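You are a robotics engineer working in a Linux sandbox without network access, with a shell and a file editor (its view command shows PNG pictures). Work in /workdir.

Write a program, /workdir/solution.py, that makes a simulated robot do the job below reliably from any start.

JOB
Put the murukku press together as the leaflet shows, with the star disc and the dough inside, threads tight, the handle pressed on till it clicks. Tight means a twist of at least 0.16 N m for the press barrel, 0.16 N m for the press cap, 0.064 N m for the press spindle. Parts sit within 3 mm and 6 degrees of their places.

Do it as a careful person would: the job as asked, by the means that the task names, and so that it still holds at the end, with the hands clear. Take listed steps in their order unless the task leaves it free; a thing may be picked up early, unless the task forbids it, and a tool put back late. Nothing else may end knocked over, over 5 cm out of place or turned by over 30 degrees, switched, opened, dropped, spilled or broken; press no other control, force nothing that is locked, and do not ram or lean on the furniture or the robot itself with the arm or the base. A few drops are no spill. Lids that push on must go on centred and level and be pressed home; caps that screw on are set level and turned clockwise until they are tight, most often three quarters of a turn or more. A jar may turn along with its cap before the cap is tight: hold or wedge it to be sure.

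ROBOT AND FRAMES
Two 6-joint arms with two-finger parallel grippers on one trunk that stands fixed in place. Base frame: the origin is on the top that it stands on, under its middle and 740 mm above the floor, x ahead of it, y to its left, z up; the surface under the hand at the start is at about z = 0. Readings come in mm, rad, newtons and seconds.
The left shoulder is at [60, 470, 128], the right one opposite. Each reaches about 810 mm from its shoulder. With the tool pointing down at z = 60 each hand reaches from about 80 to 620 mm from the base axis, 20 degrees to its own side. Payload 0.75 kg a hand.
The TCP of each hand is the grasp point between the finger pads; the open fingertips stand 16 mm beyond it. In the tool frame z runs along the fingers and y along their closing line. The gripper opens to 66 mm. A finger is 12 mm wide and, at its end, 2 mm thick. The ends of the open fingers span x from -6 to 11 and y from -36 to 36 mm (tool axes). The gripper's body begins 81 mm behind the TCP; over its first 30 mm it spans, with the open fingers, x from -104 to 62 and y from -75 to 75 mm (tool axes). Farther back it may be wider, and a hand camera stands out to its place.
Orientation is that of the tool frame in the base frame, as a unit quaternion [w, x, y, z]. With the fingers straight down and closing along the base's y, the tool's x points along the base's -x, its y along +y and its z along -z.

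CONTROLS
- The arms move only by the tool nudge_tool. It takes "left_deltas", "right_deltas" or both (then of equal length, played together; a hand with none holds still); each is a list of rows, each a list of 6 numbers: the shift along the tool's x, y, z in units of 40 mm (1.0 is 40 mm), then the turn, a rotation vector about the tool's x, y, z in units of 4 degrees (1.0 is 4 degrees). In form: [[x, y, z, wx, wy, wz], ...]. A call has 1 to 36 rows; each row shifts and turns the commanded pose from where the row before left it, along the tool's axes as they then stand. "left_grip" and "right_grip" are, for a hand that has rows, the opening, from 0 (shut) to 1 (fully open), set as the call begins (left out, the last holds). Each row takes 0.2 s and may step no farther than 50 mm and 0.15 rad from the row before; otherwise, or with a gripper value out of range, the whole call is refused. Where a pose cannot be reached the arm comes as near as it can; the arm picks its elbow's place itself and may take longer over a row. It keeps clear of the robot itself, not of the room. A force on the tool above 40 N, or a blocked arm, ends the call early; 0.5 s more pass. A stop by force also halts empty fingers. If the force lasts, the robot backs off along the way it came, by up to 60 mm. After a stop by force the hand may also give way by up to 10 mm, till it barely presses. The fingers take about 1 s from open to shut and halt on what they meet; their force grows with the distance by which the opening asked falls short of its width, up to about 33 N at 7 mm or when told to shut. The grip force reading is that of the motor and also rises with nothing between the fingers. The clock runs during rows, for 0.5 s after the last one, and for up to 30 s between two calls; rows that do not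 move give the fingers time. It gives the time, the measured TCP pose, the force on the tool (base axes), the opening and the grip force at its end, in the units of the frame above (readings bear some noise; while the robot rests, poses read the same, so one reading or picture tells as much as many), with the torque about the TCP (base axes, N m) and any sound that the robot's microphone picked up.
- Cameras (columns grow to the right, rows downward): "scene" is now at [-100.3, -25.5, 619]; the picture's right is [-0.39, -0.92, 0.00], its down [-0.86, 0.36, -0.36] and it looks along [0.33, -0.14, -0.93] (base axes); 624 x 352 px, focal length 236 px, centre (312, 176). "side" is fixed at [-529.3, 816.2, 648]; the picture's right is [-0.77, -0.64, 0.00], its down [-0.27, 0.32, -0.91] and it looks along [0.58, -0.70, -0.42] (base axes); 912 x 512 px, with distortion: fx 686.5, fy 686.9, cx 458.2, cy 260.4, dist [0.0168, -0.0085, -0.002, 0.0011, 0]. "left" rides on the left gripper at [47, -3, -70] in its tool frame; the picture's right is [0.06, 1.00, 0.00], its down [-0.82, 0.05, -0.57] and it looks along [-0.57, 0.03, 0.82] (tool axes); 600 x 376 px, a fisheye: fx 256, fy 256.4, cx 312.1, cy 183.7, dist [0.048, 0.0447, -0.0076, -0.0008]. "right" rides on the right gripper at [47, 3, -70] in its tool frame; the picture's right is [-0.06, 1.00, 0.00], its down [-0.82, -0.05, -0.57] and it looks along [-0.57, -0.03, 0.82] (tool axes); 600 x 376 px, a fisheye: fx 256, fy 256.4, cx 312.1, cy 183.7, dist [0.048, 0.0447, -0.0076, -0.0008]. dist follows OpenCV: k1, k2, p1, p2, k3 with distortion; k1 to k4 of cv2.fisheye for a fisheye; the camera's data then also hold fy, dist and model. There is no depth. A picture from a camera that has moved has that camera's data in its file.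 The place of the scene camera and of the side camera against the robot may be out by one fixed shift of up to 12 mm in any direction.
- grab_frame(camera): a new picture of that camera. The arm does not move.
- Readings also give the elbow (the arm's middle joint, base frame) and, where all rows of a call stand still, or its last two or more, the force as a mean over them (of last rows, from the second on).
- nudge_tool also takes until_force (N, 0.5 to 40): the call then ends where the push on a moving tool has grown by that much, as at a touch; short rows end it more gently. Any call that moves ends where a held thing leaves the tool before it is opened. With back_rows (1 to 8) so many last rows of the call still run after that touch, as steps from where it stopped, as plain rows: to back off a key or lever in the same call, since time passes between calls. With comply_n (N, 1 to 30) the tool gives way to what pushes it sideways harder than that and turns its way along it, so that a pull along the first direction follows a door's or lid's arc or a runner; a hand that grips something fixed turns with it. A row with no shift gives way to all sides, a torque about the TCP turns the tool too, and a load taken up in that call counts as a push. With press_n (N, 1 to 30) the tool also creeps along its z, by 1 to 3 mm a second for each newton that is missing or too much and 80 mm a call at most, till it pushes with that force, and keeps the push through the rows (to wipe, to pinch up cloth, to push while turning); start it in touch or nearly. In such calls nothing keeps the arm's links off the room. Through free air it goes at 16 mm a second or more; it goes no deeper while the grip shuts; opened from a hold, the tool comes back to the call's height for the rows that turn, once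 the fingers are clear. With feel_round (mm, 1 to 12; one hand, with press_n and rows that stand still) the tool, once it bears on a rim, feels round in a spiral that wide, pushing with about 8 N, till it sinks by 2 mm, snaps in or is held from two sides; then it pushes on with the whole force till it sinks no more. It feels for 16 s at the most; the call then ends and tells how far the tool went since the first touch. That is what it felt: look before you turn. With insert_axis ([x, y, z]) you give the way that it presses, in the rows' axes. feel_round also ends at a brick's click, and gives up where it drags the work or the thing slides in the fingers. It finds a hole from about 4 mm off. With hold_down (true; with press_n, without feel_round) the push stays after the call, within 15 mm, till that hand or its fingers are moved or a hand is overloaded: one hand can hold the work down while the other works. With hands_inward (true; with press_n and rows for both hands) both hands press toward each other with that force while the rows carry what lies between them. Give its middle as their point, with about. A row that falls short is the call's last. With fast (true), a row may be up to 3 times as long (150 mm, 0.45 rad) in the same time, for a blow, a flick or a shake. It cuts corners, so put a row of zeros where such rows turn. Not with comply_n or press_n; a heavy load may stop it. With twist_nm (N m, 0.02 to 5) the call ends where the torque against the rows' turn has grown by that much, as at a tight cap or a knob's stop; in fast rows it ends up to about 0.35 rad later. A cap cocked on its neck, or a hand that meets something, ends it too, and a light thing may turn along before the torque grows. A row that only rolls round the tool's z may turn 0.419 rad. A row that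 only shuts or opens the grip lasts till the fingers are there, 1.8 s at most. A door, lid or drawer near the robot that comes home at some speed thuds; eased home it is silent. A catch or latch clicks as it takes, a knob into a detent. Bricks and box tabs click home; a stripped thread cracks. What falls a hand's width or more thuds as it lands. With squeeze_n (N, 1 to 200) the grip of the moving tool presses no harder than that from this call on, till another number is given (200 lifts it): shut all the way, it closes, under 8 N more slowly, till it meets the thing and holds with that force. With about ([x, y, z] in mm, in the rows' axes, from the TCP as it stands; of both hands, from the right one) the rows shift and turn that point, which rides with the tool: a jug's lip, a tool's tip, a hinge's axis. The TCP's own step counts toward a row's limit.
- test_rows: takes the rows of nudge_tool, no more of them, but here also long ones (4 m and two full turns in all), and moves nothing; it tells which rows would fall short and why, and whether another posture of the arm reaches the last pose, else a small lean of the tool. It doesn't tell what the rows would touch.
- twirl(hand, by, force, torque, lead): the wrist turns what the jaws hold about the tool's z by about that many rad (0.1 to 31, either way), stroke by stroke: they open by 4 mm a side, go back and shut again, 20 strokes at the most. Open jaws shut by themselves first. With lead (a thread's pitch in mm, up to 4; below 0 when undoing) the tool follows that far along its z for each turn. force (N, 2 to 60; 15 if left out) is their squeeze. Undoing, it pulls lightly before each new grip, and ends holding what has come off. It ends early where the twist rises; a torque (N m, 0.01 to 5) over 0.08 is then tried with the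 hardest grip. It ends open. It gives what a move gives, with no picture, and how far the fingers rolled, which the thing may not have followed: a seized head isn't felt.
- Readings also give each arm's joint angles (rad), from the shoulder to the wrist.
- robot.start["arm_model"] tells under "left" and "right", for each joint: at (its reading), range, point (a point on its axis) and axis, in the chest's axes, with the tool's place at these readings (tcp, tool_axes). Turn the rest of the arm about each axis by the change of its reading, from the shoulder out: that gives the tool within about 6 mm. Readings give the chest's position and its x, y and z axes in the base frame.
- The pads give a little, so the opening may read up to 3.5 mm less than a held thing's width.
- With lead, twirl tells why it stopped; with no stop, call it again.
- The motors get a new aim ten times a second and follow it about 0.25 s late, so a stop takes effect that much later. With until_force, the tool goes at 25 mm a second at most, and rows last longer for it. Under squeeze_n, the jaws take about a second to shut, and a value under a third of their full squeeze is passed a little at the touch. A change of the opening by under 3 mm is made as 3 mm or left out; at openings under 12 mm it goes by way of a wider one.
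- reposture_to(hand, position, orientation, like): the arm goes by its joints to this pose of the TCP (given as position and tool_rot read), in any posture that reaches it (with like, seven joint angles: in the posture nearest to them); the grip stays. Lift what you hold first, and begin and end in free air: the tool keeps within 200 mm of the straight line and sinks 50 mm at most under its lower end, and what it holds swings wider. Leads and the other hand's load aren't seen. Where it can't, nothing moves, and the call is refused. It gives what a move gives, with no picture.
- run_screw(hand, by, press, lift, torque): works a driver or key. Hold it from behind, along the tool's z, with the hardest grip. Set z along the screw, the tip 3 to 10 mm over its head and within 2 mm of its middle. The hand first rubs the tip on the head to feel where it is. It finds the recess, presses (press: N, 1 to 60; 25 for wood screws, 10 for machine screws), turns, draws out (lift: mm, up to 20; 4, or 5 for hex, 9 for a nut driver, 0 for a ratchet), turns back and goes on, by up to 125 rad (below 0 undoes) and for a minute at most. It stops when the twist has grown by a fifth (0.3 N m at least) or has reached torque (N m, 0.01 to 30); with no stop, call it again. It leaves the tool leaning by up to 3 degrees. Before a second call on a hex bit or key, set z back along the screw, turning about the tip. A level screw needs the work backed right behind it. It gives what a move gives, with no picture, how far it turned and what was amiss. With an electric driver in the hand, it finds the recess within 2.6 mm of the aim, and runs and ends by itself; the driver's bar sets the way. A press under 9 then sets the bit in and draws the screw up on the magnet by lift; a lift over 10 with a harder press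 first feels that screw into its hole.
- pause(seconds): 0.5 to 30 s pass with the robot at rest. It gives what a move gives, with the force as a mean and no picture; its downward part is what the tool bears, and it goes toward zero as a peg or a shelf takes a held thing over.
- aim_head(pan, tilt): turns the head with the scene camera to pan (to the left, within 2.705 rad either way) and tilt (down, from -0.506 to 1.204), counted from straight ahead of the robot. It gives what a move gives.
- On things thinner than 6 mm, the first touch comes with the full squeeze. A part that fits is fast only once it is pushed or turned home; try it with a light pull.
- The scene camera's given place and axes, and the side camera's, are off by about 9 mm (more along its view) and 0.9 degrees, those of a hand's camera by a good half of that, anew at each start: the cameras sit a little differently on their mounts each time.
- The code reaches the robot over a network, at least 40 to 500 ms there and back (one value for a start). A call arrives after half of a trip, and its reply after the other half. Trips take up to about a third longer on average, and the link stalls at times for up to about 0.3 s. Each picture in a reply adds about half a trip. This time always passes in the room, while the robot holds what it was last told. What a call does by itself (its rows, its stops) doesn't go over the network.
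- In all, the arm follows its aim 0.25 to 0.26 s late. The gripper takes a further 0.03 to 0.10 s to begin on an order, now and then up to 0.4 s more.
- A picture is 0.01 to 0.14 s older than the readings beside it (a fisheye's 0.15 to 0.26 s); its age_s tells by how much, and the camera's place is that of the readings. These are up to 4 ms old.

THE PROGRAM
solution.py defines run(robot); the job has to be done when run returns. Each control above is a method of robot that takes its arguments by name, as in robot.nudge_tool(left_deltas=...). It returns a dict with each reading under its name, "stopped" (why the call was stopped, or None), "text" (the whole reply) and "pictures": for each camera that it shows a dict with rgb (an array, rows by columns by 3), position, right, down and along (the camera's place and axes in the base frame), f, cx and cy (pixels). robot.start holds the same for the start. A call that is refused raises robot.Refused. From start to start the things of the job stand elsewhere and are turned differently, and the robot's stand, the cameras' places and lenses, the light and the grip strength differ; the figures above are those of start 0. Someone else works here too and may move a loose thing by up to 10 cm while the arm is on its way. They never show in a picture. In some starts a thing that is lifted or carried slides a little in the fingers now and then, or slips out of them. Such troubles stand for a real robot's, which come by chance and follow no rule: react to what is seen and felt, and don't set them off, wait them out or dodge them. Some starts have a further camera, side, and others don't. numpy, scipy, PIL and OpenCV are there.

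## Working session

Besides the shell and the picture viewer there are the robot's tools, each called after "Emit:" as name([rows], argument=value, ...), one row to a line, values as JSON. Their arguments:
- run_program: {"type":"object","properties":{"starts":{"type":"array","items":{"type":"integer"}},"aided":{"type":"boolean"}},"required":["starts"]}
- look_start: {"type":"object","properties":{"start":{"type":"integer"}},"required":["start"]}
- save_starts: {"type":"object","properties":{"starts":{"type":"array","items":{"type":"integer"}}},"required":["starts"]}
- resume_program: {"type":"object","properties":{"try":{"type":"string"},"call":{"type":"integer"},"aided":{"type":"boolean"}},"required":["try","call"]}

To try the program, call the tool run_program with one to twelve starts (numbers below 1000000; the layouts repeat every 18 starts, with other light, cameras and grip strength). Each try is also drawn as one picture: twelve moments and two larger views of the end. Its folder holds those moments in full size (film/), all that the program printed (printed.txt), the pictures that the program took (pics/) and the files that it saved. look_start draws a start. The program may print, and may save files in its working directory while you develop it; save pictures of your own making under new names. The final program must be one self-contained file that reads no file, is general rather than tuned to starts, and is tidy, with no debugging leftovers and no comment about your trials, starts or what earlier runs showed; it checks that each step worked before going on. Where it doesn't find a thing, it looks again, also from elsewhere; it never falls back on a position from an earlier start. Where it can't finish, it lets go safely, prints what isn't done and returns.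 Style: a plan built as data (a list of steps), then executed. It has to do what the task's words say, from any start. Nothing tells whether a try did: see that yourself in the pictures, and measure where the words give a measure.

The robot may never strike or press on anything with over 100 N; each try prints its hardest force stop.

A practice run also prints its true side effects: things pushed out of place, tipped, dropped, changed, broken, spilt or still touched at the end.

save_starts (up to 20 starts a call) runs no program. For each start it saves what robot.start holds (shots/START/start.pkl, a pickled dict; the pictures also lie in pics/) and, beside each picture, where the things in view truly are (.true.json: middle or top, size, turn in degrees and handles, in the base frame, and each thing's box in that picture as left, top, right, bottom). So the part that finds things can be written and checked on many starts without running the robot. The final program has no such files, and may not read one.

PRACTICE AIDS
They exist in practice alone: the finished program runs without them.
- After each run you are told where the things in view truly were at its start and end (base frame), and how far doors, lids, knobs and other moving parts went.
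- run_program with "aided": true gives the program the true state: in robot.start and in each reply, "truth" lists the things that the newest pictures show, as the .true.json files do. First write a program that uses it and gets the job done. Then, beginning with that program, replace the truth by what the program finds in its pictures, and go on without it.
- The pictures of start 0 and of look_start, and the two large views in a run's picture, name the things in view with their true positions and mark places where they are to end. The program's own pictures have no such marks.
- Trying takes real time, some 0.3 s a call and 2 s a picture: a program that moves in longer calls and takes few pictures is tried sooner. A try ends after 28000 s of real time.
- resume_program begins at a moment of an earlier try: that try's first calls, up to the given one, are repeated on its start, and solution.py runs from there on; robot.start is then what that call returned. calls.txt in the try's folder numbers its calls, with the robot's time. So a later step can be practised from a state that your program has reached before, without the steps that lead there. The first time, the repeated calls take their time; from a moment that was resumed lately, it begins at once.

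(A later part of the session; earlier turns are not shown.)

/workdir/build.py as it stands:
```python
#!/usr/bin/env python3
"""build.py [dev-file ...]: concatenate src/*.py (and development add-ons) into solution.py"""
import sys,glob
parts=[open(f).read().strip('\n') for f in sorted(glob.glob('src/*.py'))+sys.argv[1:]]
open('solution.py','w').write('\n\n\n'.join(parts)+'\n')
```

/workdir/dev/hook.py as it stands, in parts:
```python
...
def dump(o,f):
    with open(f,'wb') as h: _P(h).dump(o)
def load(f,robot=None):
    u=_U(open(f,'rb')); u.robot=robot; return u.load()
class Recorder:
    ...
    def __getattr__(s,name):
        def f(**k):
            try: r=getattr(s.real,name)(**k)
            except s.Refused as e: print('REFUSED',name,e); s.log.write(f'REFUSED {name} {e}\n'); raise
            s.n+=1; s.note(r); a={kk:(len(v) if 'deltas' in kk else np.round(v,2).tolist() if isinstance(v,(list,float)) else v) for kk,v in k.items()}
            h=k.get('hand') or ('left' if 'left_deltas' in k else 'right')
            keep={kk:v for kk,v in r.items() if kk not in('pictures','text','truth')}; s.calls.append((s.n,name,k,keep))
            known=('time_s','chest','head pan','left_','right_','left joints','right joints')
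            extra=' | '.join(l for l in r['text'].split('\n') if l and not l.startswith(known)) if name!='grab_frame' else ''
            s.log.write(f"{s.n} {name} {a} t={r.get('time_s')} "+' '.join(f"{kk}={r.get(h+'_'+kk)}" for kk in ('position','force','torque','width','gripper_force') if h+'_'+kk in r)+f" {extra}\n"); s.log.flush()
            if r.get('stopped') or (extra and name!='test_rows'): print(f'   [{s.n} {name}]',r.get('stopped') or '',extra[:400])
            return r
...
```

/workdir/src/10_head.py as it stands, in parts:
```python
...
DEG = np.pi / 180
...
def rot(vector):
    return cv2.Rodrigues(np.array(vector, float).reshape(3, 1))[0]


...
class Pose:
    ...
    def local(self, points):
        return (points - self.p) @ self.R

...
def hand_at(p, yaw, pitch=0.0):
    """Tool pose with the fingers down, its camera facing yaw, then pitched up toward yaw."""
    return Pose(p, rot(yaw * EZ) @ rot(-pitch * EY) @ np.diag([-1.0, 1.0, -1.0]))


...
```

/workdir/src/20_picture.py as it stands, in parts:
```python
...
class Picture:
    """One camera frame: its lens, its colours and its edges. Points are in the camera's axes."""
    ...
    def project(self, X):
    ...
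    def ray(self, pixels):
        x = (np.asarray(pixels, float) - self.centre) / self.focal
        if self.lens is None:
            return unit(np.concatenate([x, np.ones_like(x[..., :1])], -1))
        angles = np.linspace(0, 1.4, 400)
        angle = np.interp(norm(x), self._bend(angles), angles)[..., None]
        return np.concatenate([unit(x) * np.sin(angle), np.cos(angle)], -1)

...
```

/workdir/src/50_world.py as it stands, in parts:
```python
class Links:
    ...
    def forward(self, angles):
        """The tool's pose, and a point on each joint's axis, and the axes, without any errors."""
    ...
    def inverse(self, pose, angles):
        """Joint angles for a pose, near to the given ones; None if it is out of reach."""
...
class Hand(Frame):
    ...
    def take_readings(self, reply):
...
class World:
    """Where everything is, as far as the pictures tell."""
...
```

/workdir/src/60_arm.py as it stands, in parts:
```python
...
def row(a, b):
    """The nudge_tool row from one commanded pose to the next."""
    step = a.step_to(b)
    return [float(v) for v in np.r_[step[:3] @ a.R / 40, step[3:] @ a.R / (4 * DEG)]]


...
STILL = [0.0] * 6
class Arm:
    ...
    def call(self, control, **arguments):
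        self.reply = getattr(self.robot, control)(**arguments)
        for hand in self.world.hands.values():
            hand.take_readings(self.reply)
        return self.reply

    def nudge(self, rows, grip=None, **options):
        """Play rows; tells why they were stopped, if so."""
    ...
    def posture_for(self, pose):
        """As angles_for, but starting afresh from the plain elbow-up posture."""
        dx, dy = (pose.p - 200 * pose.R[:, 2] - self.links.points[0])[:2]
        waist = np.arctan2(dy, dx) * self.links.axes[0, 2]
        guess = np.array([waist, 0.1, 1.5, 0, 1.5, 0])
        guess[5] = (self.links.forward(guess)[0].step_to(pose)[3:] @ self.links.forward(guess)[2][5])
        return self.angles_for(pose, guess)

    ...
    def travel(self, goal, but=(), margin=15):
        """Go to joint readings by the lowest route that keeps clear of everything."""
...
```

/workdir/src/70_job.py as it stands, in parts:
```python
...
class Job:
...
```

```bash
cd /workdir && sed -n '38,125p' runs/004_start0/calls.log | sed -e "s/nudge_tool //; s/'left_deltas'/n/; s/gripper_force/gf/" | cut -c1-210; cat > sheet.py <<'E'
#!/usr/bin/env python3
"""sheet.py run n1 n2 ... [-c cols] [-s scale] [-r]: montage of look overlays (or raw pictures) into v/a.png"""
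import sys,glob,cv2,numpy as np
a=sys.argv[1:]; cols,sc,raw=3,.5,False
for f in('-c','-s'):
    if f in a:
        i=a.index(f); v=float(a[i+1]); del a[i:i+2]
        if f=='-c': cols=int(v)
        else: sc=v
run=glob.glob(f'/workdir/runs/{a[0]}*')[0]; ims=[]
for n in a[1:]:
    n,_,box=n.partition('@'); f=glob.glob(f'{run}/looks/{int(n):03d}_*.jpg')[0]; im=cv2.imread(f)[:752,:1200]
    im=cv2.copyMakeBorder(im,0,752-im.shape[0],0,0,cv2.BORDER_CONSTANT)
    if box: x0,y0,x1,y1=[2*int(v) for v in box.split(',')]; im=im[y0:y1,x0:x1]
    im=cv2.resize(im,None,fx=sc,fy=sc,interpolation=cv2.INTER_AREA if sc<1 else cv2.INTER_CUBIC); cv2.putText(im,f.split('/')[-1][:-4],(4,14),0,.5,(0,255,255),1); ims.append(im)
h,w=max(i.shape[0] for i in ims),max(i.shape[1] for i in ims)
ims=[cv2.copyMakeBorder(i,0,h-i.shape[0],0,w-i.shape[1],cv2.BORDER_CONSTANT) for i in ims]
ims+=[ims[0]*0]*(-len(ims)%cols)
cv2.imwrite('/workdir/v/a.png',np.vstack([np.hstack(ims[k:k+cols]) for k in range(0,len(ims),cols)]))
E
chmod +x sheet.py; ls runs/004_start0/looks/*.jpg | xargs -n1 basename | tr '\n' ' '
```

```text
26 {n: 6} t=48.3 position=[73.6, 204.9, 39.0] force=[-0.7, -0.4, 1.2] torque=[0.06, -0.02, -0.01] width=66.0 gf=0.0 
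27 {n: 3} t=49.5 position=[73.6, 204.9, 39.0] force=[-1.2, -1.7, 1.7] torque=[0.01, 0.01, 0.01] width=66.0 gf=0.1 
28 {n: 3} t=50.7 position=[75.1, 205.4, 37.1] force=[-0.5, -1.0, 0.2] torque=[0.02, 0.05, -0.02] width=66.0 gf=0.0 
29 {n: 3} t=52.0 position=[73.9, 204.2, 36.6] force=[-0.1, -0.9, 0.6] torque=[0.04, 0.0, -0.02] width=66.0 gf=0.0 
30 {n: 3} t=53.2 position=[75.2, 205.1, 37.4] force=[-0.6, 2.1, 0.2] torque=[-0.05, 0.02, 0.06] width=66.0 gf=0.1 
31 {n: 3} t=54.4 position=[73.7, 203.9, 38.6] force=[-0.9, 2.4, -0.1] torque=[0.03, -0.01, 0.02] width=66.0 gf=0.1 
32 grab_frame {'camera': 'left'} t=None  
   LOOK looks/032_left d=[-0.1 -0.  -0.6][ 0. -0. -0.] disc:0.90[,0.4,1.2,-0.5] ring:0.88[0.6,0.1,0.1] discH:0.73 MISS []
33 {n: 3} t=56.0 position=[74.1, 204.4, 39.7] force=[-0.3, 0.4, -1.3] torque=[-0.06, 0.02, 0.03] width=66.0 gf=0.1 
>>> before grip: thing in hand [-0.2  0.2 14.1] disc@33[66.0, 207.0, 28.0] yaw-91.0 tilt0 z[26.0, 29.0]
34 {n: 1, 'squeeze_n': 15, 'left_grip': 0.0} t=57.6 position=[73.2, 205.2, 40.6] force=[-0.1, 0.9, 0.1] torque=[-0.03, -0.02, -0.05] width=48.2 gf=12.7 
35 {n: 2} t=58.6 position=[73.2, 205.2, 40.6] force=[-0.5, 0.9, 0.3] torque=[-0.01, -0.01, -0.03] width=48.2 gf=13.1 
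>>> width 48.2 13.1
36 {n: 5} t=60.3 position=[73.7, 205.8, 56.3] force=[-0.4, 0.6, -2.1] torque=[-0.04, 0.03, -0.02] width=48.2 gf=12.8 
37 grab_frame {'camera': 'left'} t=None  
   LOOK looks/037_left d=[-0.1  0.1  0. ][-0.  -0.1  0. ] disc:0.93[,0.3,2.,-0.7] ring:0.91[0.6,0.1,0.1] discH:0.78 sauc:1.00 MISS []
>>> held True [-1.   0.1 14.8] tilt 0.3490485109511919 disc@37[65.0, 207.0, 44.0] yaw-91.0 tilt0 z[42.0, 45.0]
38 {n: 24} t=66.3 position=[125.4, -78.6, 49.7] force=[-1.2, 6.1, -1.7] torque=[-0.01, -0.02, 0.03] width=48.2 gf=12.7 
39 grab_frame {'camera': 'left'} t=None  
   LOOK looks/039_left d=[ 0.5 -0.5 -0. ][-0.1  0.1  0. ] disc:0.77[0.8,1.1,0.4] pist:0.96[,0.2,-0.9,-0.8] ring:0.81[1.,1.4,0.2] spinH:0.96 hand:0.73[,0.8,-1.4,-0.1] MISS []
>>> over ['disc', 'piston', 'ring', 'spindle holder', 'handle'] [-0.5 -0.1 14.3]
40 {n: 4} t=68.2 position=[123.0, -75.9, 32.1] force=[-0.2, -4.7, -1.0] torque=[0.04, 0.03, 0.0] width=48.2 gf=12.8 
41 {n: 3} t=69.4 position=[122.7, -77.0, 31.2] force=[-0.7, -5.6, -1.7] torque=[0.06, -0.06, -0.02] width=48.2 gf=13.2 
42 {n: 3} t=70.6 position=[122.0, -75.2, 36.8] force=[0.8, -6.6, -0.5] torque=[0.03, -0.05, 0.03] width=48.2 gf=12.9 
43 {n: 3} t=71.9 position=[123.3, -77.1, 34.1] force=[0.2, 4.8, -0.6] torque=[0.0, 0.04, -0.02] width=48.2 gf=13.8 
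44 {n: 3} t=73.1 position=[122.6, -77.2, 32.7] force=[-0.2, 5.1, -1.2] torque=[0.01, -0.01, -0.03] width=48.2 gf=13.5 
45 {n: 3} t=74.3 position=[122.6, -77.5, 32.7] force=[-0.2, 2.5, -0.8] torque=[-0.02, -0.02, -0.02] width=48.2 gf=12.8 
46 grab_frame {'camera': 'left'} t=None  
   LOOK looks/046_left d=[ 0.2  0.  -0.2][-0.   0.2  0. ] disc:0.76[1.,1.9,0.8] pist:0.98[,0.1,-1.,-0.9] ring:0.81[1.1,1.5,0.2] spinH:0.98 MISS []
47 {n: 4} t=76.1 position=[123.0, -75.8, 29.5] force=[-0.2, -6.0, 1.1] torque=[0.06, 0.07, 0.05] width=48.2 gf=12.8 
48 {n: 3} t=77.3 position=[122.8, -77.0, 29.8] force=[0.1, 6.1, 2.4] torque=[-0.03, 0.01, 0.01] width=48.2 gf=13.2 
49 grab_frame {'camera': 'left'} t=None  
   LOOK looks/049_left d=[ 0.2  0.2 -0.3][-0.   0.1 -0. ] ring:0.76[1.1,1.5,0.3] disc:0.64[1.4,1.7,0.6] pist:0.97[,0.,-1.1,-0.9] spinH:1.00 MISS []
50 {n: 3} t=78.9 position=[122.9, -77.8, 29.4] force=[0.6, -5.9, 0.0] torque=[0.02, -0.02, 0.02] width=48.2 gf=12.8 
51 {n: 3} t=80.2 position=[122.9, -77.7, 29.4] force=[0.7, -5.5, 0.3] torque=[0.04, -0.01, 0.05] width=48.2 gf=12.4 
52 {n: 3} t=81.4 position=[121.9, -76.5, 29.6] force=[0.0, -5.4, -0.8] torque=[-0.03, -0.02, 0.02] width=48.2 gf=13.1 
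53 {n: 3} t=82.6 position=[122.2, -74.2, 29.5] force=[0.1, 1.5, 0.0] torque=[0.06, 0.01, 0.01] width=48.2 gf=12.9 
54 {n: 3} t=83.9 position=[122.6, -76.0, 29.4] force=[-1.1, 7.5, 0.1] torque=[-0.02, -0.01, 0.05] width=48.2 gf=13.3 
>>> placed [ 1.2  0.6 17.5] tilt 0.6017583453275218 disc@54[119.0, -75.0, 19.0] yaw-91.0 tilt1 z[17.0, 21.0] ring@54[117.0, -75.0, 12.0] yaw-119.0 tilt0 z[0.0, 24.0]
55 {n: 1, 'squeeze_n': 200, 'left_grip': 0.88} t=85.1 position=[123.3, -77.6, 29.6] force=[0.0, 1.2, 0.3] torque=[0.03, 0.03, -0.01] width=58.3 gf=0.0 
56 {n: 2} t=86.1 position=[123.3, -77.6, 29.6] force=[0.5, 1.7, -0.2] torque=[0.02, -0.01, 0.01] width=58.3 gf=0.2 
57 {n: 6} t=88.0 position=[121.9, -77.0, 61.3] force=[-0.1, 0.2, -1.6] torque=[-0.02, 0.02, 0.0] width=58.3 gf=0.1 
58 grab_frame {'camera': 'left'} t=None  
   LOOK looks/058_left d=[ 0.2 -0.2  0.6][-0.  -0.1 -0. ] disc:0.66[,2.3,1.1,-1.2] pist:0.95[,0.,-1.,-0.9] hand:0.71[,0.7,-1.3,-0.2] cap:0.69[-1.1,-0.8,-0.2] spinH:0.98 MISS ['ring']
>>> ['disc', 'piston', 'handle', 'cap', 'spindle holder'] [-0.7  2.5  3. ] disc@58[115.0, -75.0, 6.0] yaw-91.0 tilt0 z[4.0, 7.0]
>>> CHECKPOINT disc in /workdir/runs/004_start0
59 {n: 1, 'squeeze_n': 200, 'left_grip': 1.0} t=89.5 position=[121.9, -78.2, 64.5] force=[0.4, -2.8, -0.4] torque=[0.07, 0.01, -0.03] width=66.0 gf=0.0 
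60 {n: 2} t=90.6 position=[121.9, -78.2, 64.5] force=[0.9, -3.0, 0.4] torque=[0.08, -0.02, -0.04] width=66.0 gf=0.1 
61 {n: 15} t=94.3 position=[188.2, 141.8, 144.5] force=[1.0, -3.9, 0.2] torque=[0.03, 0.04, 0.02] width=66.0 gf=0.0 
62 grab_frame {'camera': 'left'} t=None  
   LOOK looks/062_left d=[0.2 0.1 0.4][ 0.  -0.1 -0. ] barr:0.46[,1.,,2.4,-0.7] spinH:0.97 spin:0.82[,1.,-0.9,-0.8] hand:0.86[,0.7,-1.4,-0.2] discH:0.75 MISS ['ring', 'disc']
>>> barrel hover ['barrel', 'spindle holder', 'spindle', 'handle', 'disc holder']
63 {n: 6} t=96.6 position=[187.0, 142.6, 115.9] force=[-0.9, -0.7, 0.6] torque=[0.04, -0.01, 0.03] width=66.0 gf=0.1 
64 {n: 3} t=97.8 position=[185.4, 141.2, 115.3] force=[-0.8, 3.0, -0.5] torque=[0.0, -0.01, -0.02] width=66.0 gf=0.0 
65 grab_frame {'camera': 'left'} t=None  
   LOOK looks/065_left d=[ 0.1 -0.   0. ][0.1 0.  0. ] barr:0.47[,1.1,2.3,-0.7] spinH:0.98 hand:0.73[,0.7,-1.4,-0.2] discH:0.89 MISS ['ring', 'disc']
66 {n: 6} t=100.1 position=[184.9, 140.8, 96.0] force=[1.1, -0.6, 1.6] torque=[0.04, 0.02, -0.02] width=66.0 gf=0.0 
67 {n: 3} t=101.4 position=[185.5, 140.5, 94.4] force=[-0.5, -1.2, 0.9] torque=[0.03, 0.05, -0.02] width=66.0 gf=0.1 
68 {n: 3} t=102.6 position=[186.1, 142.2, 93.1] force=[-0.2, -0.6, 0.9] torque=[-0.01, 0.0, 0.02] width=66.0 gf=0.1 
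69 {n: 3} t=103.8 position=[185.9, 140.7, 92.8] force=[-0.6, 0.3, 0.8] torque=[0.04, -0.02, -0.05] width=66.0 gf=0.1 
70 {n: 3} t=105.1 position=[185.7, 140.9, 92.6] force=[-1.1, -1.1, 0.3] torque=[0.0, -0.01, 0.02] width=66.0 gf=0.0 
71 {n: 3} t=106.3 position=[186.6, 141.8, 92.7] force=[-0.5, -0.1, 0.2] torque=[-0.04, 0.0, 0.0] width=66.0 gf=0.1 
72 grab_frame {'camera': 'left'} t=None  
   LOOK looks/072_left d=[-0.1 -0.2 -1.1][-0.1  0.   0.1] barr:0.43[,0.5,2.4,-0.7] spinH:0.92 discH:0.97 hand:0.78[,0.7,-1.4,-0.2] MISS ['ring', 'disc']
73 {n: 3} t=108.0 position=[184.6, 142.1, 94.4] force=[0.3, 0.2, -2.0] torque=[-0.02, 0.06, 0.04] width=66.0 gf=0.1 
74 {n: 3} t=109.2 position=[186.1, 139.9, 97.2] force=[-0.4, -0.3, -0.6] torque=[0.02, 0.02, 0.02] width=66.0 gf=0.1 
75 {n: 3} t=110.5 position=[185.0, 142.3, 97.4] force=[1.2, -3.2, 0.0] torque=[0.06, -0.01, 0.01] width=66.0 gf=0.0 
76 {n: 3} t=111.7 position=[184.8, 140.9, 97.2] force=[2.2, -2.2, 0.3] torque=[0.06, 0.0, 0.0] width=66.0 gf=0.0 
77 {n: 3} t=112.9 position=[184.8, 140.9, 97.2] force=[1.3, -2.8, 0.1] torque=[0.04, -0.03, 0.0] width=66.0 gf=0.0 
>>> before grip: thing in hand [ 0.7  0.9 98.1] barrel@77[179.0, 141.0, 53.0] yaw-104.0 tilt0 z[0.0, 105.0]
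78 {n: 1, 'squeeze_n': 200, 'left_grip': 0.0} t=114.7 position=[184.8, 141.7, 97.2] force=[2.5, -2.7, 0.8] torque=[0.0, 0.1, -0.02] width=49.0 gf=32.8 
79 {n: 2} t=115.7 position=[184.8, 141.7, 97.2] force=[1.2, -2.4, -0.3] torque=[0.01, 0.07, 0.0] width=49.0 gf=33.5 
>>> width 49.0 33.5
80 {n: 5} t=117.3 position=[185.1, 142.1, 111.8] force=[-0.6, -0.4, -4.0] torque=[-0.05, 0.03, -0.02] width=49.0 gf=33.2 
81 grab_frame {'camera': 'left'} t=None  
   LOOK looks/081_left d=[ 0.   0.1 -0.2][-0.  0.  0.] barr:0.40[-0.1,2.3,0.6] spinH:0.97 discH:0.94 hand:0.72[,0.7,-1.4,-0.2] MISS []
>>> held True [ 0.2  0.4 97.3] tilt 0.38121839251590905 barrel@81[179.0, 142.0, 67.0] yaw-104.0 tilt1 z[14.0, 120.0]
82 {n: 17} t=120.3 position=[182.0, 52.6, 131.2] force=[0.1, -1.1, 1.1] torque=[0.01, 0.02, 0.01] width=0.0 gf=18.9 stopped in row 7 (left hand): the held thing left the tool; the commanded pose is now the meas
83 grab_frame {'camera': 'left'} t=None  
   LOOK looks/083_left d=[-0.3  0.   0.3][-0.1 -0.1 -0.1] spin:0.79[,1.,-0.8,-0.9] spinH:0.95 MISS ['barrel', 'handle']
>>> over ['spindle', 'spindle holder'] [ 0.2  0.4 97.3]
84 {n: 21} t=125.5 position=[121.2, -78.7, 114.1] force=[0.6, 1.7, 0.2] torque=[0.0, 0.03, 0.0] width=0.0 gf=18.5 
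85 {n: 3} t=126.8 position=[122.1, -77.8, 119.2] force=[-1.3, 2.9, -2.2] torque=[-0.01, 0.02, 0.05] width=0.0 gf=18.8 
86 {n: 3} t=128.0 position=[122.1, -77.9, 118.9] force=[1.2, -7.0, 0.7] torque=[0.05, 0.03, 0.02] width=0.0 gf=18.9 
87 {n: 3} t=129.2 position=[122.5, -77.7, 118.8] force=[0.3, -7.4, 0.9] torque=[0.04, 0.01, 0.03] width=0.0 gf=18.3 
88 grab_frame {'camera': 'left'} t=None  
   LOOK looks/088_left d=[ 0.7 -0.2  0.4][-0.  -0.1 -0. ] ring:0.77[3.8,0.6,0.3] MISS ['barrel']
89 {n: 5} t=131.2 position=[120.2, -77.1, 113.0] force=[-0.2, -6.3, 0.4] torque=[0.01, -0.02, -0.04] width=0.0 gf=18.8 
000_scene.jpg 003_left.jpg 006_right.jpg 007_scene.jpg 009_right.jpg 011_right.jpg 014_left.jpg 016_left.jpg 018_left.jpg 025_left.jpg 032_left.jpg 037_left.jpg 039_left.jpg 046_left.jpg 049_left.jpg 058_left.jpg 062_left.jpg 065_left.jpg 072_left.jpg 081_left.jpg 083_left.jpg 088_left.jpg 095_left.jpg 102_left.jpg 104_left.jpg 106_left.jpg 108_left.jpg 110_left.jpg 
```

```bash
cd /workdir && cat > dev/joints.py <<'E'
exec(open('/workdir/dev/lib.py').read())
import re
run=glob.glob(f'runs/{sys.argv[1]}*')[0]; side=sys.argv[2]; a,b=int(sys.argv[3]),int(sys.argv[4]); st=int(run.split('start')[1])%18
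C=pickle.load(open(run+'/calls.pkl','rb')); S=pickle.load(open(f'shots/{st}/start.pkl','rb')); W=World(S); H=W.hands[side]; cmd=None; qc0=None
np.set_printoptions(formatter={'float':lambda v:f'{v:5.1f}'})
for n,name,k,r in C:
    if 'time_s' not in r: continue
    q0=H.links.read.copy(); H.take_readings(r); q=H.links.read
    if name=='reposture_to' and k['hand']==side:
        w,x,y,z=k['orientation']; cmd=Pose(k['position'],Rotation.from_quat([x,y,z,w]).as_matrix())
    rows=k.get(side+'_deltas',[])
    for v in rows: cmd=cmd@Pose(np.array(v[:3])*40,rot(np.array(v[3:])*4*DEG))
    if cmd is None: continue
    qc=H.links.inverse(cmd,q)
    if qc is None: continue
    if a<=n<=b: print(f'{n:3d} {len(rows):2d}','dcmd',np.clip(1000*(qc-qc0),-99,99),'dq',np.clip(1000*(q-q0),-99,99),'e',1000*(q-qc),'G' if side+'_grip' in k else '')
    qc0=qc
E
python3 dev/joints.py 004_start0 left 17 81
```

```text
 17 15 dcmd [ 99.0  98.3  99.0   5.0 -99.0  99.0] dq [ 99.0  83.8  99.0   7.5 -99.0  99.0] e [ -6.2   5.0  -2.4  -0.2   3.2  -7.4] 
 19  6 dcmd [  5.4  53.5  36.9  -1.7 -90.3   4.3] dq [ 11.9  52.3  39.9  -0.1 -94.7  14.1] e [  0.3   3.8   0.6   1.4  -1.2   2.4] 
 20  3 dcmd [-10.9   0.0 -20.4  -4.5   6.7 -11.8] dq [ -3.1   6.2  -6.4  -2.8   9.6  -2.3] e [  8.0  10.0  14.5   3.1   1.7  12.0] 
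 21  3 dcmd [ -1.9 -15.7  17.8  -3.3  -2.7  -0.0] dq [ -6.8 -10.8   3.8  -9.3  -0.3  -5.5] e [  3.1  14.9   0.6  -3.0   4.0   6.5] 
 22  3 dcmd [  6.8  17.0  -0.0   4.8  -5.9  -0.0] dq [  0.1   3.5   2.8   2.4 -12.2   0.2] e [ -3.6   1.4   3.4  -5.5  -2.3   6.7] 
 23  3 dcmd [ -0.0  -0.0   0.0  11.5  -1.2  -0.0] dq [  4.1   4.2  -0.2  10.9  -1.5  -1.4] e [  0.5   5.6   3.2  -6.0  -2.5   5.2] 
 24  3 dcmd [  0.0  -0.0   0.0  -9.0   3.7   0.0] dq [  0.9   0.4   0.9  -1.1   5.5  -3.3] e [  1.4   6.0   4.1   1.9  -0.7   2.0] 
 26  6 dcmd [ -4.5  48.7  30.7  -3.5 -72.0   0.8] dq [ -0.7  45.4  24.6  -2.8 -66.7  -0.3] e [  5.2   2.7  -2.0   2.6   4.6   0.9] 
 27  3 dcmd [ -3.9  -0.0   1.6  -0.1  -5.5   0.0] dq [  0.0   0.0   0.0   0.0   0.0   0.0] e [  9.2   2.7  -3.6   2.7  10.1   0.9] 
 28  3 dcmd [  0.0  -0.0   0.0  -3.8  -3.0   0.0] dq [ -2.9   1.7   6.6  -4.5 -11.1   2.0] e [  6.2   4.4   3.0   1.9   2.0   2.9] 
 29  3 dcmd [ -0.0   0.0   0.0  13.5  -4.7  -0.0] dq [ -0.4   0.1   1.5   7.8  -9.8   1.5] e [  5.8   4.5   4.5  -3.8  -3.1   4.4] 
 30  3 dcmd [  0.0  -0.0 -18.3  -7.2  14.7   0.0] dq [ -2.7   0.2  -3.5  -3.2  11.8  -1.0] e [  3.1   4.7  19.2   0.3  -6.0   3.3] 
 31  3 dcmd [ -0.0  -0.0  -0.0  10.3  -5.9  -0.0] dq [ -0.2  -0.5  -4.6  10.2   2.5  -1.9] e [  2.9   4.2  14.6   0.2   2.4   1.5] 
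 33  3 dcmd [ 12.1 -17.8   0.0 -10.1  11.4  -0.0] dq [  1.8  -4.4   0.2  -5.5   4.7  -0.7] e [ -7.4  17.5  14.7   4.8  -4.4   0.8] 
 34  1 dcmd [  0.0  -0.0  -0.0   0.0   0.0   0.0] dq [  5.6  -0.8  -2.3  -3.1   9.0  -1.6] e [ -1.8  16.7  12.5   1.8   4.6  -0.8] G
 35  2 dcmd [  0.0   0.0   0.0   0.0   0.0   0.0] dq [  0.0   0.0   0.0   0.0   0.0   0.0] e [ -1.8  16.7  12.5   1.8   4.6  -0.8] 
 36  5 dcmd [  0.0 -36.0 -30.0  -0.1  67.3   0.1] dq [  0.2 -38.5 -22.4   0.3  61.3  -2.2] e [ -1.5  14.1  20.1   2.1  -1.4  -3.1] 
 38 24 dcmd [-94.1  99.0 -99.0  -9.5  99.0 -93.0] dq [-86.3  99.0 -99.0  -8.9  99.0 -85.1] e [  6.3  11.0  15.6   2.8  -0.6   4.8] 
 40  4 dcmd [  0.6 -28.4  87.0  13.6 -74.0  12.9] dq [  0.1  -2.3  63.2  10.0 -62.8   3.0] e [  5.8  37.0  -8.1  -0.9  10.5  -5.1] 
 41  3 dcmd [  0.0  -8.9   4.7   2.4  -6.9   0.0] dq [ -0.5  -0.0   2.9   3.4  -8.8  -0.1] e [  5.4  45.9  -9.9   0.1   8.6  -5.2] 
 42  3 dcmd [  0.0 -10.5  -0.0   0.2   6.1  -0.0] dq [  0.5 -15.1   9.2   1.0   5.0   0.5] e [  5.9  41.3  -0.7   0.9   7.4  -4.6] 
 43  3 dcmd [ -0.0  36.5 -19.0  -4.0  -4.3  -0.0] dq [ -1.9   6.9  -3.8  -0.6  -8.8   1.6] e [  4.0  11.6  14.5   4.3   2.9  -3.0] 
 44  3 dcmd [  0.0  -0.0   0.0   7.4   0.8   0.0] dq [  0.4   4.1  -3.1   2.1   1.7   0.3] e [  4.5  15.7  11.5  -1.0   3.8  -2.7] 
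 45  3 dcmd [ -0.0  -0.0   0.0  -0.0   0.8   0.0] dq [  0.0  -0.1   0.1   0.2  -1.8  -0.3] e [  4.5  15.6  11.6  -0.8   1.3  -3.0] 
 47  4 dcmd [ 13.1 -32.1  44.9 -16.5 -25.4  -9.2] dq [  3.5  -8.7  27.8 -12.8 -22.4  -1.8] e [ -5.1  39.0  -5.5   2.9   4.2   4.4] 
 48  3 dcmd [  0.0  29.7 -24.5   6.9  -1.4  -0.0] dq [ -0.2   4.3  -9.0   2.0   3.3  -1.8] e [ -5.2  13.6  10.0  -2.0   9.0   2.6] 
 50  3 dcmd [  1.4 -36.0  35.6  -7.7 -22.0   0.0] dq [  0.4 -10.3  20.8  -2.0 -26.2  -0.3] e [ -6.2  39.2  -4.8   3.8   4.8   2.3] 
 51  3 dcmd [  0.0   0.0  -0.0   7.7   1.1   0.0] dq [ -0.0  -2.8   4.8   0.0  -3.6   0.0] e [ -6.2  36.5   0.0  -3.9   0.1   2.3] 
 52  3 dcmd [ -0.0  -0.0  -0.7   2.5   4.2   0.0] dq [ -0.3  -5.6   9.8   5.5  -5.0  -0.2] e [ -6.5  30.9  10.6  -0.9  -9.1   2.1] 
 53  3 dcmd [ -0.0  25.3 -14.5  -7.4  13.8  -0.0] dq [  0.3   0.5  -0.4  -3.4  12.4   0.4] e [ -6.2   6.0  24.7   3.1 -10.4   2.5] 
 54  3 dcmd [ -0.0  10.2 -17.6  -0.1   0.7  -0.0] dq [ -0.1  11.7 -21.5  -0.6  13.7  -0.5] e [ -6.2   7.5  20.8   2.6   2.5   2.0] 
 55  1 dcmd [  0.0  -0.0   0.0   0.0  -0.0   0.0] dq [ -0.1  -0.3   0.2  -2.8  -8.6   0.2] e [ -6.4   7.1  21.0  -0.2  -6.1   2.2] G
 56  2 dcmd [  0.0   0.0   0.0   0.0   0.0   0.0] dq [  0.0   0.0   0.0   0.0   0.0   0.0] e [ -6.4   7.1  21.0  -0.2  -6.1   2.2] 
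 57  6 dcmd [  0.0 -55.6 -57.4   0.1  85.4  -0.3] dq [  1.9 -21.8 -66.1   2.8  94.5  -2.9] e [ -4.4  40.8  12.3   2.6   3.0  -0.4] 
 59  1 dcmd [ -0.0   0.0  -0.0  -0.0   0.0  -0.0] dq [  0.1  -6.0   0.0   0.2  -3.7   1.9] e [ -4.3  34.8  12.4   2.8  -0.7   1.5] G
 60  2 dcmd [  0.0   0.0   0.0   0.0   0.0   0.0] dq [  0.0   0.0   0.0   0.0   0.0   0.0] e [ -4.3  34.8  12.4   2.8  -0.7   1.5] 
 61 15 dcmd [-99.0 -99.0  99.0  -2.0 -99.0  44.0] dq [-99.0 -99.0  99.0  -7.0 -99.0  40.0] e [  4.2  25.8  -2.7  -2.2   3.0  -2.6] 
 63  6 dcmd [  0.3  56.9  53.9   7.5 -79.3 -16.6] dq [ -2.9  31.8  60.6   7.4 -84.1 -13.9] e [  1.0   0.8   4.1  -2.3  -1.9   0.2] 
 64  3 dcmd [ 11.0   8.0 -25.8   1.2   9.4  11.9] dq [  5.7   9.9 -10.3   1.0  11.7   6.9] e [ -4.3   2.7  19.6  -2.6   0.4  -4.8] 
 66  6 dcmd [-10.9  24.0  58.0   0.1 -70.2   2.4] dq [ -0.3  23.8  38.8   1.8 -65.6   7.0] e [  6.3   2.4   0.4  -0.9   5.0  -0.2] 
 67  3 dcmd [ -3.3  -0.0   3.8  -1.4  -7.1   0.0] dq [ -2.4   3.2   1.6   0.7  -5.3   0.1] e [  7.2   5.6  -1.9   1.2   6.8  -0.1] 
 68  3 dcmd [  0.0  -0.0   0.0  -2.6   7.4  -0.0] dq [ -2.6  -0.2   5.2  -0.2  -1.8   0.1] e [  4.6   5.4   3.3   3.6  -2.4  -0.0] 
 69  3 dcmd [  0.0  -0.0   0.0   9.2 -14.5   0.0] dq [  0.8   0.5   0.2   1.4  -7.0   2.0] e [  5.4   5.9   3.5  -4.3   5.2   2.0] 
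 70  3 dcmd [ -0.0   0.0  -0.0   0.2   9.5  -0.0] dq [ -2.4   0.0   0.4   5.6   0.0  -0.1] e [  3.0   5.9   3.9   1.1  -4.3   1.9] 
 71  3 dcmd [ -0.0   0.0  -0.0  -4.0   0.7  -0.0] dq [  0.3  -0.2   0.3  -6.9   2.2  -0.2] e [  3.3   5.7   4.2  -1.9  -2.8   1.7] 
 73  3 dcmd [ 13.1 -17.6 -20.2  -3.6  11.8  -4.6] dq [  5.9  -0.4  -5.3  -1.4  14.0  -1.9] e [ -3.9  22.9  19.0   0.3  -0.6   4.4] 
 74  3 dcmd [  0.0  -7.4  -0.0  -2.8  -9.6   0.0] dq [ -0.1  -3.7  -5.2  -4.0  -3.9   0.3] e [ -4.1  26.5  13.8  -1.0   5.1   4.7] 
 75  3 dcmd [  0.0   0.0  19.6   4.8   7.5   0.0] dq [ -0.6  -5.2   6.2   3.4   4.1  -4.2] e [ -4.6  21.3   0.4  -2.4   1.7   0.5] 
 76  3 dcmd [ -0.0   0.0   0.0  -0.8  -8.5  -0.0] dq [  0.4   0.2   0.0   2.1  -6.5  -0.0] e [ -4.2  21.5   0.5   0.5   3.7   0.5] 
 77  3 dcmd [  0.0  -0.0  -0.0  -2.2   3.4   0.0] dq [  0.0   0.0   0.0   0.0   0.0   0.0] e [ -4.2  21.5   0.5   2.7   0.3   0.5] 
 78  1 dcmd [ -0.0   0.0   0.0  -0.0  -0.0  -0.0] dq [  0.2  -2.9   3.5  -1.7  -1.1   1.8] e [ -4.0  18.6   4.0   1.0  -0.8   2.3] G
 79  2 dcmd [  0.0   0.0   0.0   0.0   0.0   0.0] dq [  0.0   0.0   0.0   0.0   0.0   0.0] e [ -4.0  18.6   4.0   1.0  -0.8   2.3] 
 80  5 dcmd [ -0.0 -27.4 -44.5  -0.0  48.5   0.1] dq [  1.2 -19.1 -28.2  -2.3  49.0  -2.0] e [ -2.8  26.9  20.3  -1.2  -0.2   0.2] 
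```

```bash
cd /workdir && cat > dev/e2.py <<'E'
def run(robot):
    global REC
    REC=robot=Recorder(robot)
    job=Job(robot); W=job.world; a=job.arms['left']; rng=np.random.default_rng(1); K=a.links
    a.travel(a.posture_for(hand_at((150,60,200),-90*DEG)))
    q0=a.command.copy(); out={}
    wig=lambda d:[[0,0,0,0,0,d/4],[0,0,0,0,0,-d/4]]
    for mode in 'ABCDFG':
        E=[]
        for i in range(16):
            P0=K.forward(a.command)[0]; prev=a.command; a.command=q0+rng.normal(size=6)*np.array([8,12,12,6,6,6])/1000; P=K.forward(a.command)[0]; r=row(P0,P)
            if mode=='A': a.nudge([r,STILL])
            if mode=='B': a.nudge([r]+[STILL]*7)
            if mode=='C':
                x,y,z,w=map(float,Rotation.from_matrix(P.R).as_quat()); a.call('reposture_to',hand='left',position=P.p.tolist(),orientation=[w,x,y,z],like=np.insert(a.command,2,0).tolist())
            if mode=='D': a.nudge([r,STILL]); a.nudge([STILL],grip=66)
            if mode=='F': a.nudge([r]+wig(2)+[STILL])
            if mode=='G': a.nudge([r]+wig(2)+wig(2)+[STILL]*3)
            E.append(np.r_[K.read-a.command,a.command-prev]*1000)
        E=np.array(E); out[mode]=E
        res=[]
        for j in range(6):
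            A=np.c_[np.ones(16),np.tanh(E[:,6+j]/8)]; c=np.linalg.lstsq(A,E[:,j],rcond=None)[0]; res.append(f'{c[0]:.1f}{c[1]:+.1f}s±{(E[:,j]-A@c).std():.1f}')
        print(mode,a.reply['time_s'],res)
    _pk.dump(out,open('out.pkl','wb')); _pk.dump(REC.calls,open('calls.pkl','wb'))
E
./build.py dev/hook.py dev/e2.py
```

```text
(no output)
```

Emit:
run_program(starts=[0], aided=true)

```text
start 0: the program ran to its end; ended at 161 s after 114 calls; force stops 0; side effects: none; picture: runs/005_start0/film.png
truly, at the start (base frame, mm): press foot ring middle [119.0, -76.0, 12.0], turned -119.0 degrees; star disc middle [66.0, 207.0, 28.0], turned -91.0 degrees; roll of dough middle [239.0, 274.0, 40.0], turned -86.0 degrees; press piston middle [68.0, -217.0, 16.0], turned -105.0 degrees; press barrel middle [179.0, 141.0, 53.0], turned -104.0 degrees; press cap middle [6.0, -296.0, 13.0], turned -81.0 degrees; press spindle middle [261.0, -247.0, 63.0], turned -103.0 degrees; press handle middle [235.0, -359.0, 28.0], turned -103.0 degrees; murukku press leaflet middle [423.0, 54.0, 133.0], turned -90.0 degrees; steel saucer middle [239.0, 274.0, 6.0], turned -86.0 degrees; spindle holder middle [244.0, -320.0, 19.0], turned -103.0 degrees; fine-hole disc middle [68.0, 290.0, 28.0], turned -91.0 degrees; ribbon disc middle [65.0, 124.0, 28.0], turned -91.0 degrees; disc holder middle [66.0, 207.0, 13.0], turned -91.0 degrees
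truly, at the end (base frame, mm): press foot ring middle [119.0, -76.0, 12.0], turned -119.0 degrees; star disc middle [66.0, 207.0, 28.0], turned -91.0 degrees; roll of dough middle [239.0, 274.0, 40.0], turned -86.0 degrees; press piston middle [68.0, -217.0, 16.0], turned -105.0 degrees; press barrel middle [179.0, 141.0, 53.0], turned -104.0 degrees; press cap middle [6.0, -296.0, 13.0], turned -81.0 degrees; press spindle middle [261.0, -247.0, 63.0], turned -103.0 degrees; press handle middle [235.0, -359.0, 28.0], turned -103.0 degrees; ribbon disc middle [65.0, 124.0, 28.0], turned -91.0 degrees; disc holder middle [66.0, 207.0, 13.0], turned -91.0 degrees; murukku press leaflet middle [423.0, 54.0, 133.0], turned -90.0 degrees; spindle holder middle [244.0, -320.0, 19.0], turned -103.0 degrees; fine-hole disc middle [68.0, 290.0, 28.0], turned -91.0 degrees; steel saucer middle [239.0, 274.0, 6.0], turned -86.0 degrees
A 22.9 ['0.0-6.4s±3.8', '16.9-7.5s±5.1', '11.1-8.8s±3.4', '-1.7-1.3s±1.3', '-1.2-2.4s±3.1', '2.5-3.5s±1.9']
B 58.6 ['0.5-4.7s±2.9', '14.2-6.6s±5.1', '13.5-7.9s±2.7', '-0.3-2.0s±2.1', '-2.0-1.2s±3.3', '1.7-3.3s±1.6']
C 72.2 ['-0.4-5.4s±2.7', '12.9-7.5s±4.0', '10.7-6.9s±3.5', '-0.9-2.7s±1.6', '-0.5-1.4s±3.1', '1.4-5.9s±2.6']
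D 102.0 ['0.1-5.7s±2.9', '14.7-7.3s±4.2', '9.5-6.8s±4.3', '-1.5-2.4s±2.1', '0.4-4.1s±2.8', '-0.0-3.6s±1.5']
F 125.0 ['0.0-4.3s±2.2', '16.7-6.5s±3.1', '11.3-4.4s±2.9', '-0.9-0.8s±1.2', '-0.3-0.6s±2.2', '-5.1-2.7s±2.2']
G 160.7 ['2.4-5.2s±2.9', '17.2-7.6s±3.9', '11.4-4.5s±2.7', '-1.6+0.5s±1.3', '-0.1-0.3s±2.2', '-3.1-0.1s±2.3']
```

```bash
cd /workdir && cat > dev/e2.py <<'E'
def run(robot):
    global REC
    REC=robot=Recorder(robot)
    job=Job(robot); W=job.world; a=job.arms['left']; rng=np.random.default_rng(1); K=a.links
    a.travel(a.posture_for(hand_at((150,60,200),-90*DEG)))
    wig=lambda d:[[0,0,0,0,0,d/4],[0,0,0,0,0,-d/4]]
    first=None
    def show(mode,pic=False):
        nonlocal first
        o=''
        if pic:
            p=Picture('left',robot.grab_frame(camera='left')['pictures']['left']); g=cv2.cvtColor(p.rgb,cv2.COLOR_RGB2GRAY)
            if first is None:
                pts=cv2.goodFeaturesToTrack(g[:125,150:470],30,.03,8)+np.float32([150,0]); ray=p.ray(pts[:,0])@p.given.R.T
                first=(g,pts,p.given.p+ray*(-p.given.p[2]/ray[:,2:]))
            nxt,ok,_=cv2.calcOpticalFlowPyrLK(first[0],g,first[1],None)
            o=f"flow {np.median(nxt-first[1],0)[0].round(2).tolist()} pred {np.median(p.project(p.given.local(first[2]))-first[1][:,0],0).round(2).tolist()}"
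        print(mode,1000*(K.read-a.command),a.reply['left_position'],o)
    show('0',True)
    for i in range(3): a.nudge([STILL]*3); show('still')
    for i in range(2): a.call('pause',seconds=2); show('pause')
    for i in range(5): a.nudge([STILL],grip=66); show('G',i>2)
    for i in range(4): a.nudge([STILL],grip=(58,66)[i%2]); show('Gmove',i%2)
    for i in range(5): a.nudge(wig(2)+[STILL]); show('wig',i>1)
    for i in range(4): a.nudge(wig(.2)+[STILL]); show('wig.2')
    for i in range(8): a.nudge([[0,0,0.3/40,0,0,0],STILL]); a.command=K.inverse(K.forward(a.command)[0]@Pose((0,0,.3)),a.command); show('z.3')
    for i in range(8): a.nudge([[0,0.3/40,0,0,0,0],STILL]); a.command=K.inverse(K.forward(a.command)[0]@Pose((0,.3,0)),a.command); show('y.3')
E
./build.py dev/hook.py dev/e2.py
```

```text
(no output)
```

Emit:
run_program(starts=[0], aided=true)

```text
start 0: the program ran to its end; ended at 53 s after 49 calls; force stops 0; side effects: none; picture: runs/006_start0/film.png
truly, at the start (base frame, mm): press foot ring middle [119.0, -76.0, 12.0], turned -119.0 degrees; star disc middle [66.0, 207.0, 28.0], turned -91.0 degrees; roll of dough middle [239.0, 274.0, 40.0], turned -86.0 degrees; press piston middle [68.0, -217.0, 16.0], turned -105.0 degrees; press barrel middle [179.0, 141.0, 53.0], turned -104.0 degrees; press cap middle [6.0, -296.0, 13.0], turned -81.0 degrees; press spindle middle [261.0, -247.0, 63.0], turned -103.0 degrees; press handle middle [235.0, -359.0, 28.0], turned -103.0 degrees; murukku press leaflet middle [423.0, 54.0, 133.0], turned -90.0 degrees; steel saucer middle [239.0, 274.0, 6.0], turned -86.0 degrees; spindle holder middle [244.0, -320.0, 19.0], turned -103.0 degrees; fine-hole disc middle [68.0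, 290.0, 28.0], turned -91.0 degrees; ribbon disc middle [65.0, 124.0, 28.0], turned -91.0 degrees; disc holder middle [66.0, 207.0, 13.0], turned -91.0 degrees
truly, at the end (base frame, mm): press foot ring middle [119.0, -76.0, 12.0], turned -119.0 degrees; star disc middle [66.0, 207.0, 28.0], turned -91.0 degrees; roll of dough middle [239.0, 274.0, 40.0], turned -86.0 degrees; press piston middle [68.0, -217.0, 16.0], turned -105.0 degrees; press barrel middle [179.0, 141.0, 53.0], turned -104.0 degrees; press cap middle [6.0, -296.0, 13.0], turned -81.0 degrees; press spindle middle [261.0, -247.0, 63.0], turned -103.0 degrees; press handle middle [235.0, -359.0, 28.0], turned -103.0 degrees; ribbon disc middle [65.0, 124.0, 28.0], turned -91.0 degrees; disc holder middle [66.0, 207.0, 13.0], turned -91.0 degrees; murukku press leaflet middle [423.0, 54.0, 133.0], turned -90.0 degrees; spindle holder middle [244.0, -320.0, 19.0], turned -103.0 degrees; fine-hole disc middle [68.0, 290.0, 28.0], turned -91.0 degrees; steel saucer middle [239.0, 274.0, 6.0], turned -86.0 degrees
] 
pause [-5.3 10.3 10.  -0.2  2.1  6.9] [150.5, 57.3, 198.9] 
G [-5.3 10.3 10.  -0.2  2.1  6.9] [150.5, 57.3, 198.9] 
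G [-5.3 10.3 10.  -0.2  2.1  6.9] [150.5, 57.3, 198.9] 
G [-5.3 10.3 10.  -0.2  2.1  6.9] [150.5, 57.3, 198.9] 
G [-5.3 10.3 10.  -0.2  2.1  6.9] [150.5, 57.3, 198.9] flow [-0.019999999552965164, -0.029999999329447746] pred [-0.0, -0.1]
G [-5.3 10.3 10.  -0.2  2.1  6.9] [150.5, 57.3, 198.9] flow [0.2199999988079071, 0.17000000178813934] pred [-0.0, -0.1]
Gmove [-4.8 10.7 10.   0.2  6.8  7. ] [150.0, 58.1, 198.7] 
Gmove [-2.8 10.6 10.  -3.2  6.9  6.9] [149.8, 58.1, 198.7] flow [0.3100000023841858, 2.009999990463257] pred [-0.12, 1.95]
Gmove [-3.1 10.5 10.2 -1.6  4.1  6.8] [149.8, 57.6, 198.7] 
Gmove [-2.9 13.4  8.2 -1.5  3.6  6.9] [149.8, 56.8, 198.0] flow [0.029999999329447746, 0.1899999976158142] pred [-0.07, 0.24]
wig [-2.9 13.   8.2 -1.3 -1.3 -1.2] [150.0, 55.9, 198.2] 
wig [-3.2 13.1  8.1  0.   1.7 -9.6] [149.7, 56.4, 198.2] 
wig [-2.6 13.   8.3 -3.   6.1  0.2] [149.8, 57.4, 198.2] flow [-0.3199999928474426, 1.899999976158142] pred [-0.73, 1.89]
wig [-2.  13.4  8.2 -0.4  1.6 -2.9] [149.4, 56.3, 198.0] flow [0.49000000953674316, 0.20000000298023224] pred [0.21, -0.27]
wig [-2.1 13.2  8.3 -3.6  0.2 -2.7] [150.1, 56.2, 198.1] flow [-0.9300000071525574, -0.1599999964237213] pred [-1.24, -0.01]
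wig.2 [-2.  13.5  7.9 -3.3  3.4 -2.6] [149.9, 56.6, 198.1] 
wig.2 [-2.  13.5  7.9 -3.3  3.4 -2.6] [149.9, 56.6, 198.1] 
wig.2 [-2.  13.4  8.  -3.3  3.5 -2.6] [149.9, 56.7, 198.1] 
wig.2 [-2.6 13.4  8.  -2.8  3.5 -2.8] [149.9, 56.7, 198.1] 
z.3 [-2.  13.3  7.  -3.3  4.5 -2.6] [149.9, 56.7, 198.1] 
z.3 [-2.1 13.   6.6 -3.2  2.1 -2.7] [150.0, 56.3, 198.1] 
z.3 [-1.9 13.2  5.1 -3.4  1.2 -2.9] [150.1, 55.7, 198.1] 
z.3 [-1.9 13.1  4.2 -3.4  2.2 -2.9] [150.1, 55.7, 198.1] 
z.3 [-1.9 13.1  3.3 -3.4  3.1 -2.9] [150.1, 55.7, 198.1] 
z.3 [-1.9 13.   2.3 -3.4  4.1 -2.9] [150.1, 55.7, 198.1] 
z.3 [-1.9 13.   1.4 -3.4  5.1 -2.9] [150.1, 55.7, 198.1] 
z.3 [-1.9 13.   0.4 -3.4  6.1 -2.9] [150.1, 55.7, 198.1] 
y.3 [-1.2 12.7  0.8 -3.4  6.  -2.2] [150.1, 55.7, 198.1] 
y.3 [-0.5 12.3  1.4 -3.4  2.8 -1.5] [150.2, 55.2, 198.2] 
y.3 [ 0.2 12.   1.7 -3.4  2.7 -0.8] [150.2, 55.2, 198.2] 
y.3 [ 0.9 11.8  2.  -3.4  2.6 -0.1] [150.2, 55.2, 198.2] 
y.3 [ 1.6 11.6  2.3 -3.4  4.2  0.6] [150.1, 55.5, 198.2] 
y.3 [ 2.3 11.3  2.6 -3.4  4.1  1.3] [150.1, 55.5, 198.2] 
y.3 [ 3.  11.1  2.9 -3.4  4.   2. ] [150.1, 55.5, 198.2] 
y.3 [ 3.7 10.8  3.3 -3.5  3.9  2.7] [150.1, 55.5, 198.2]
```

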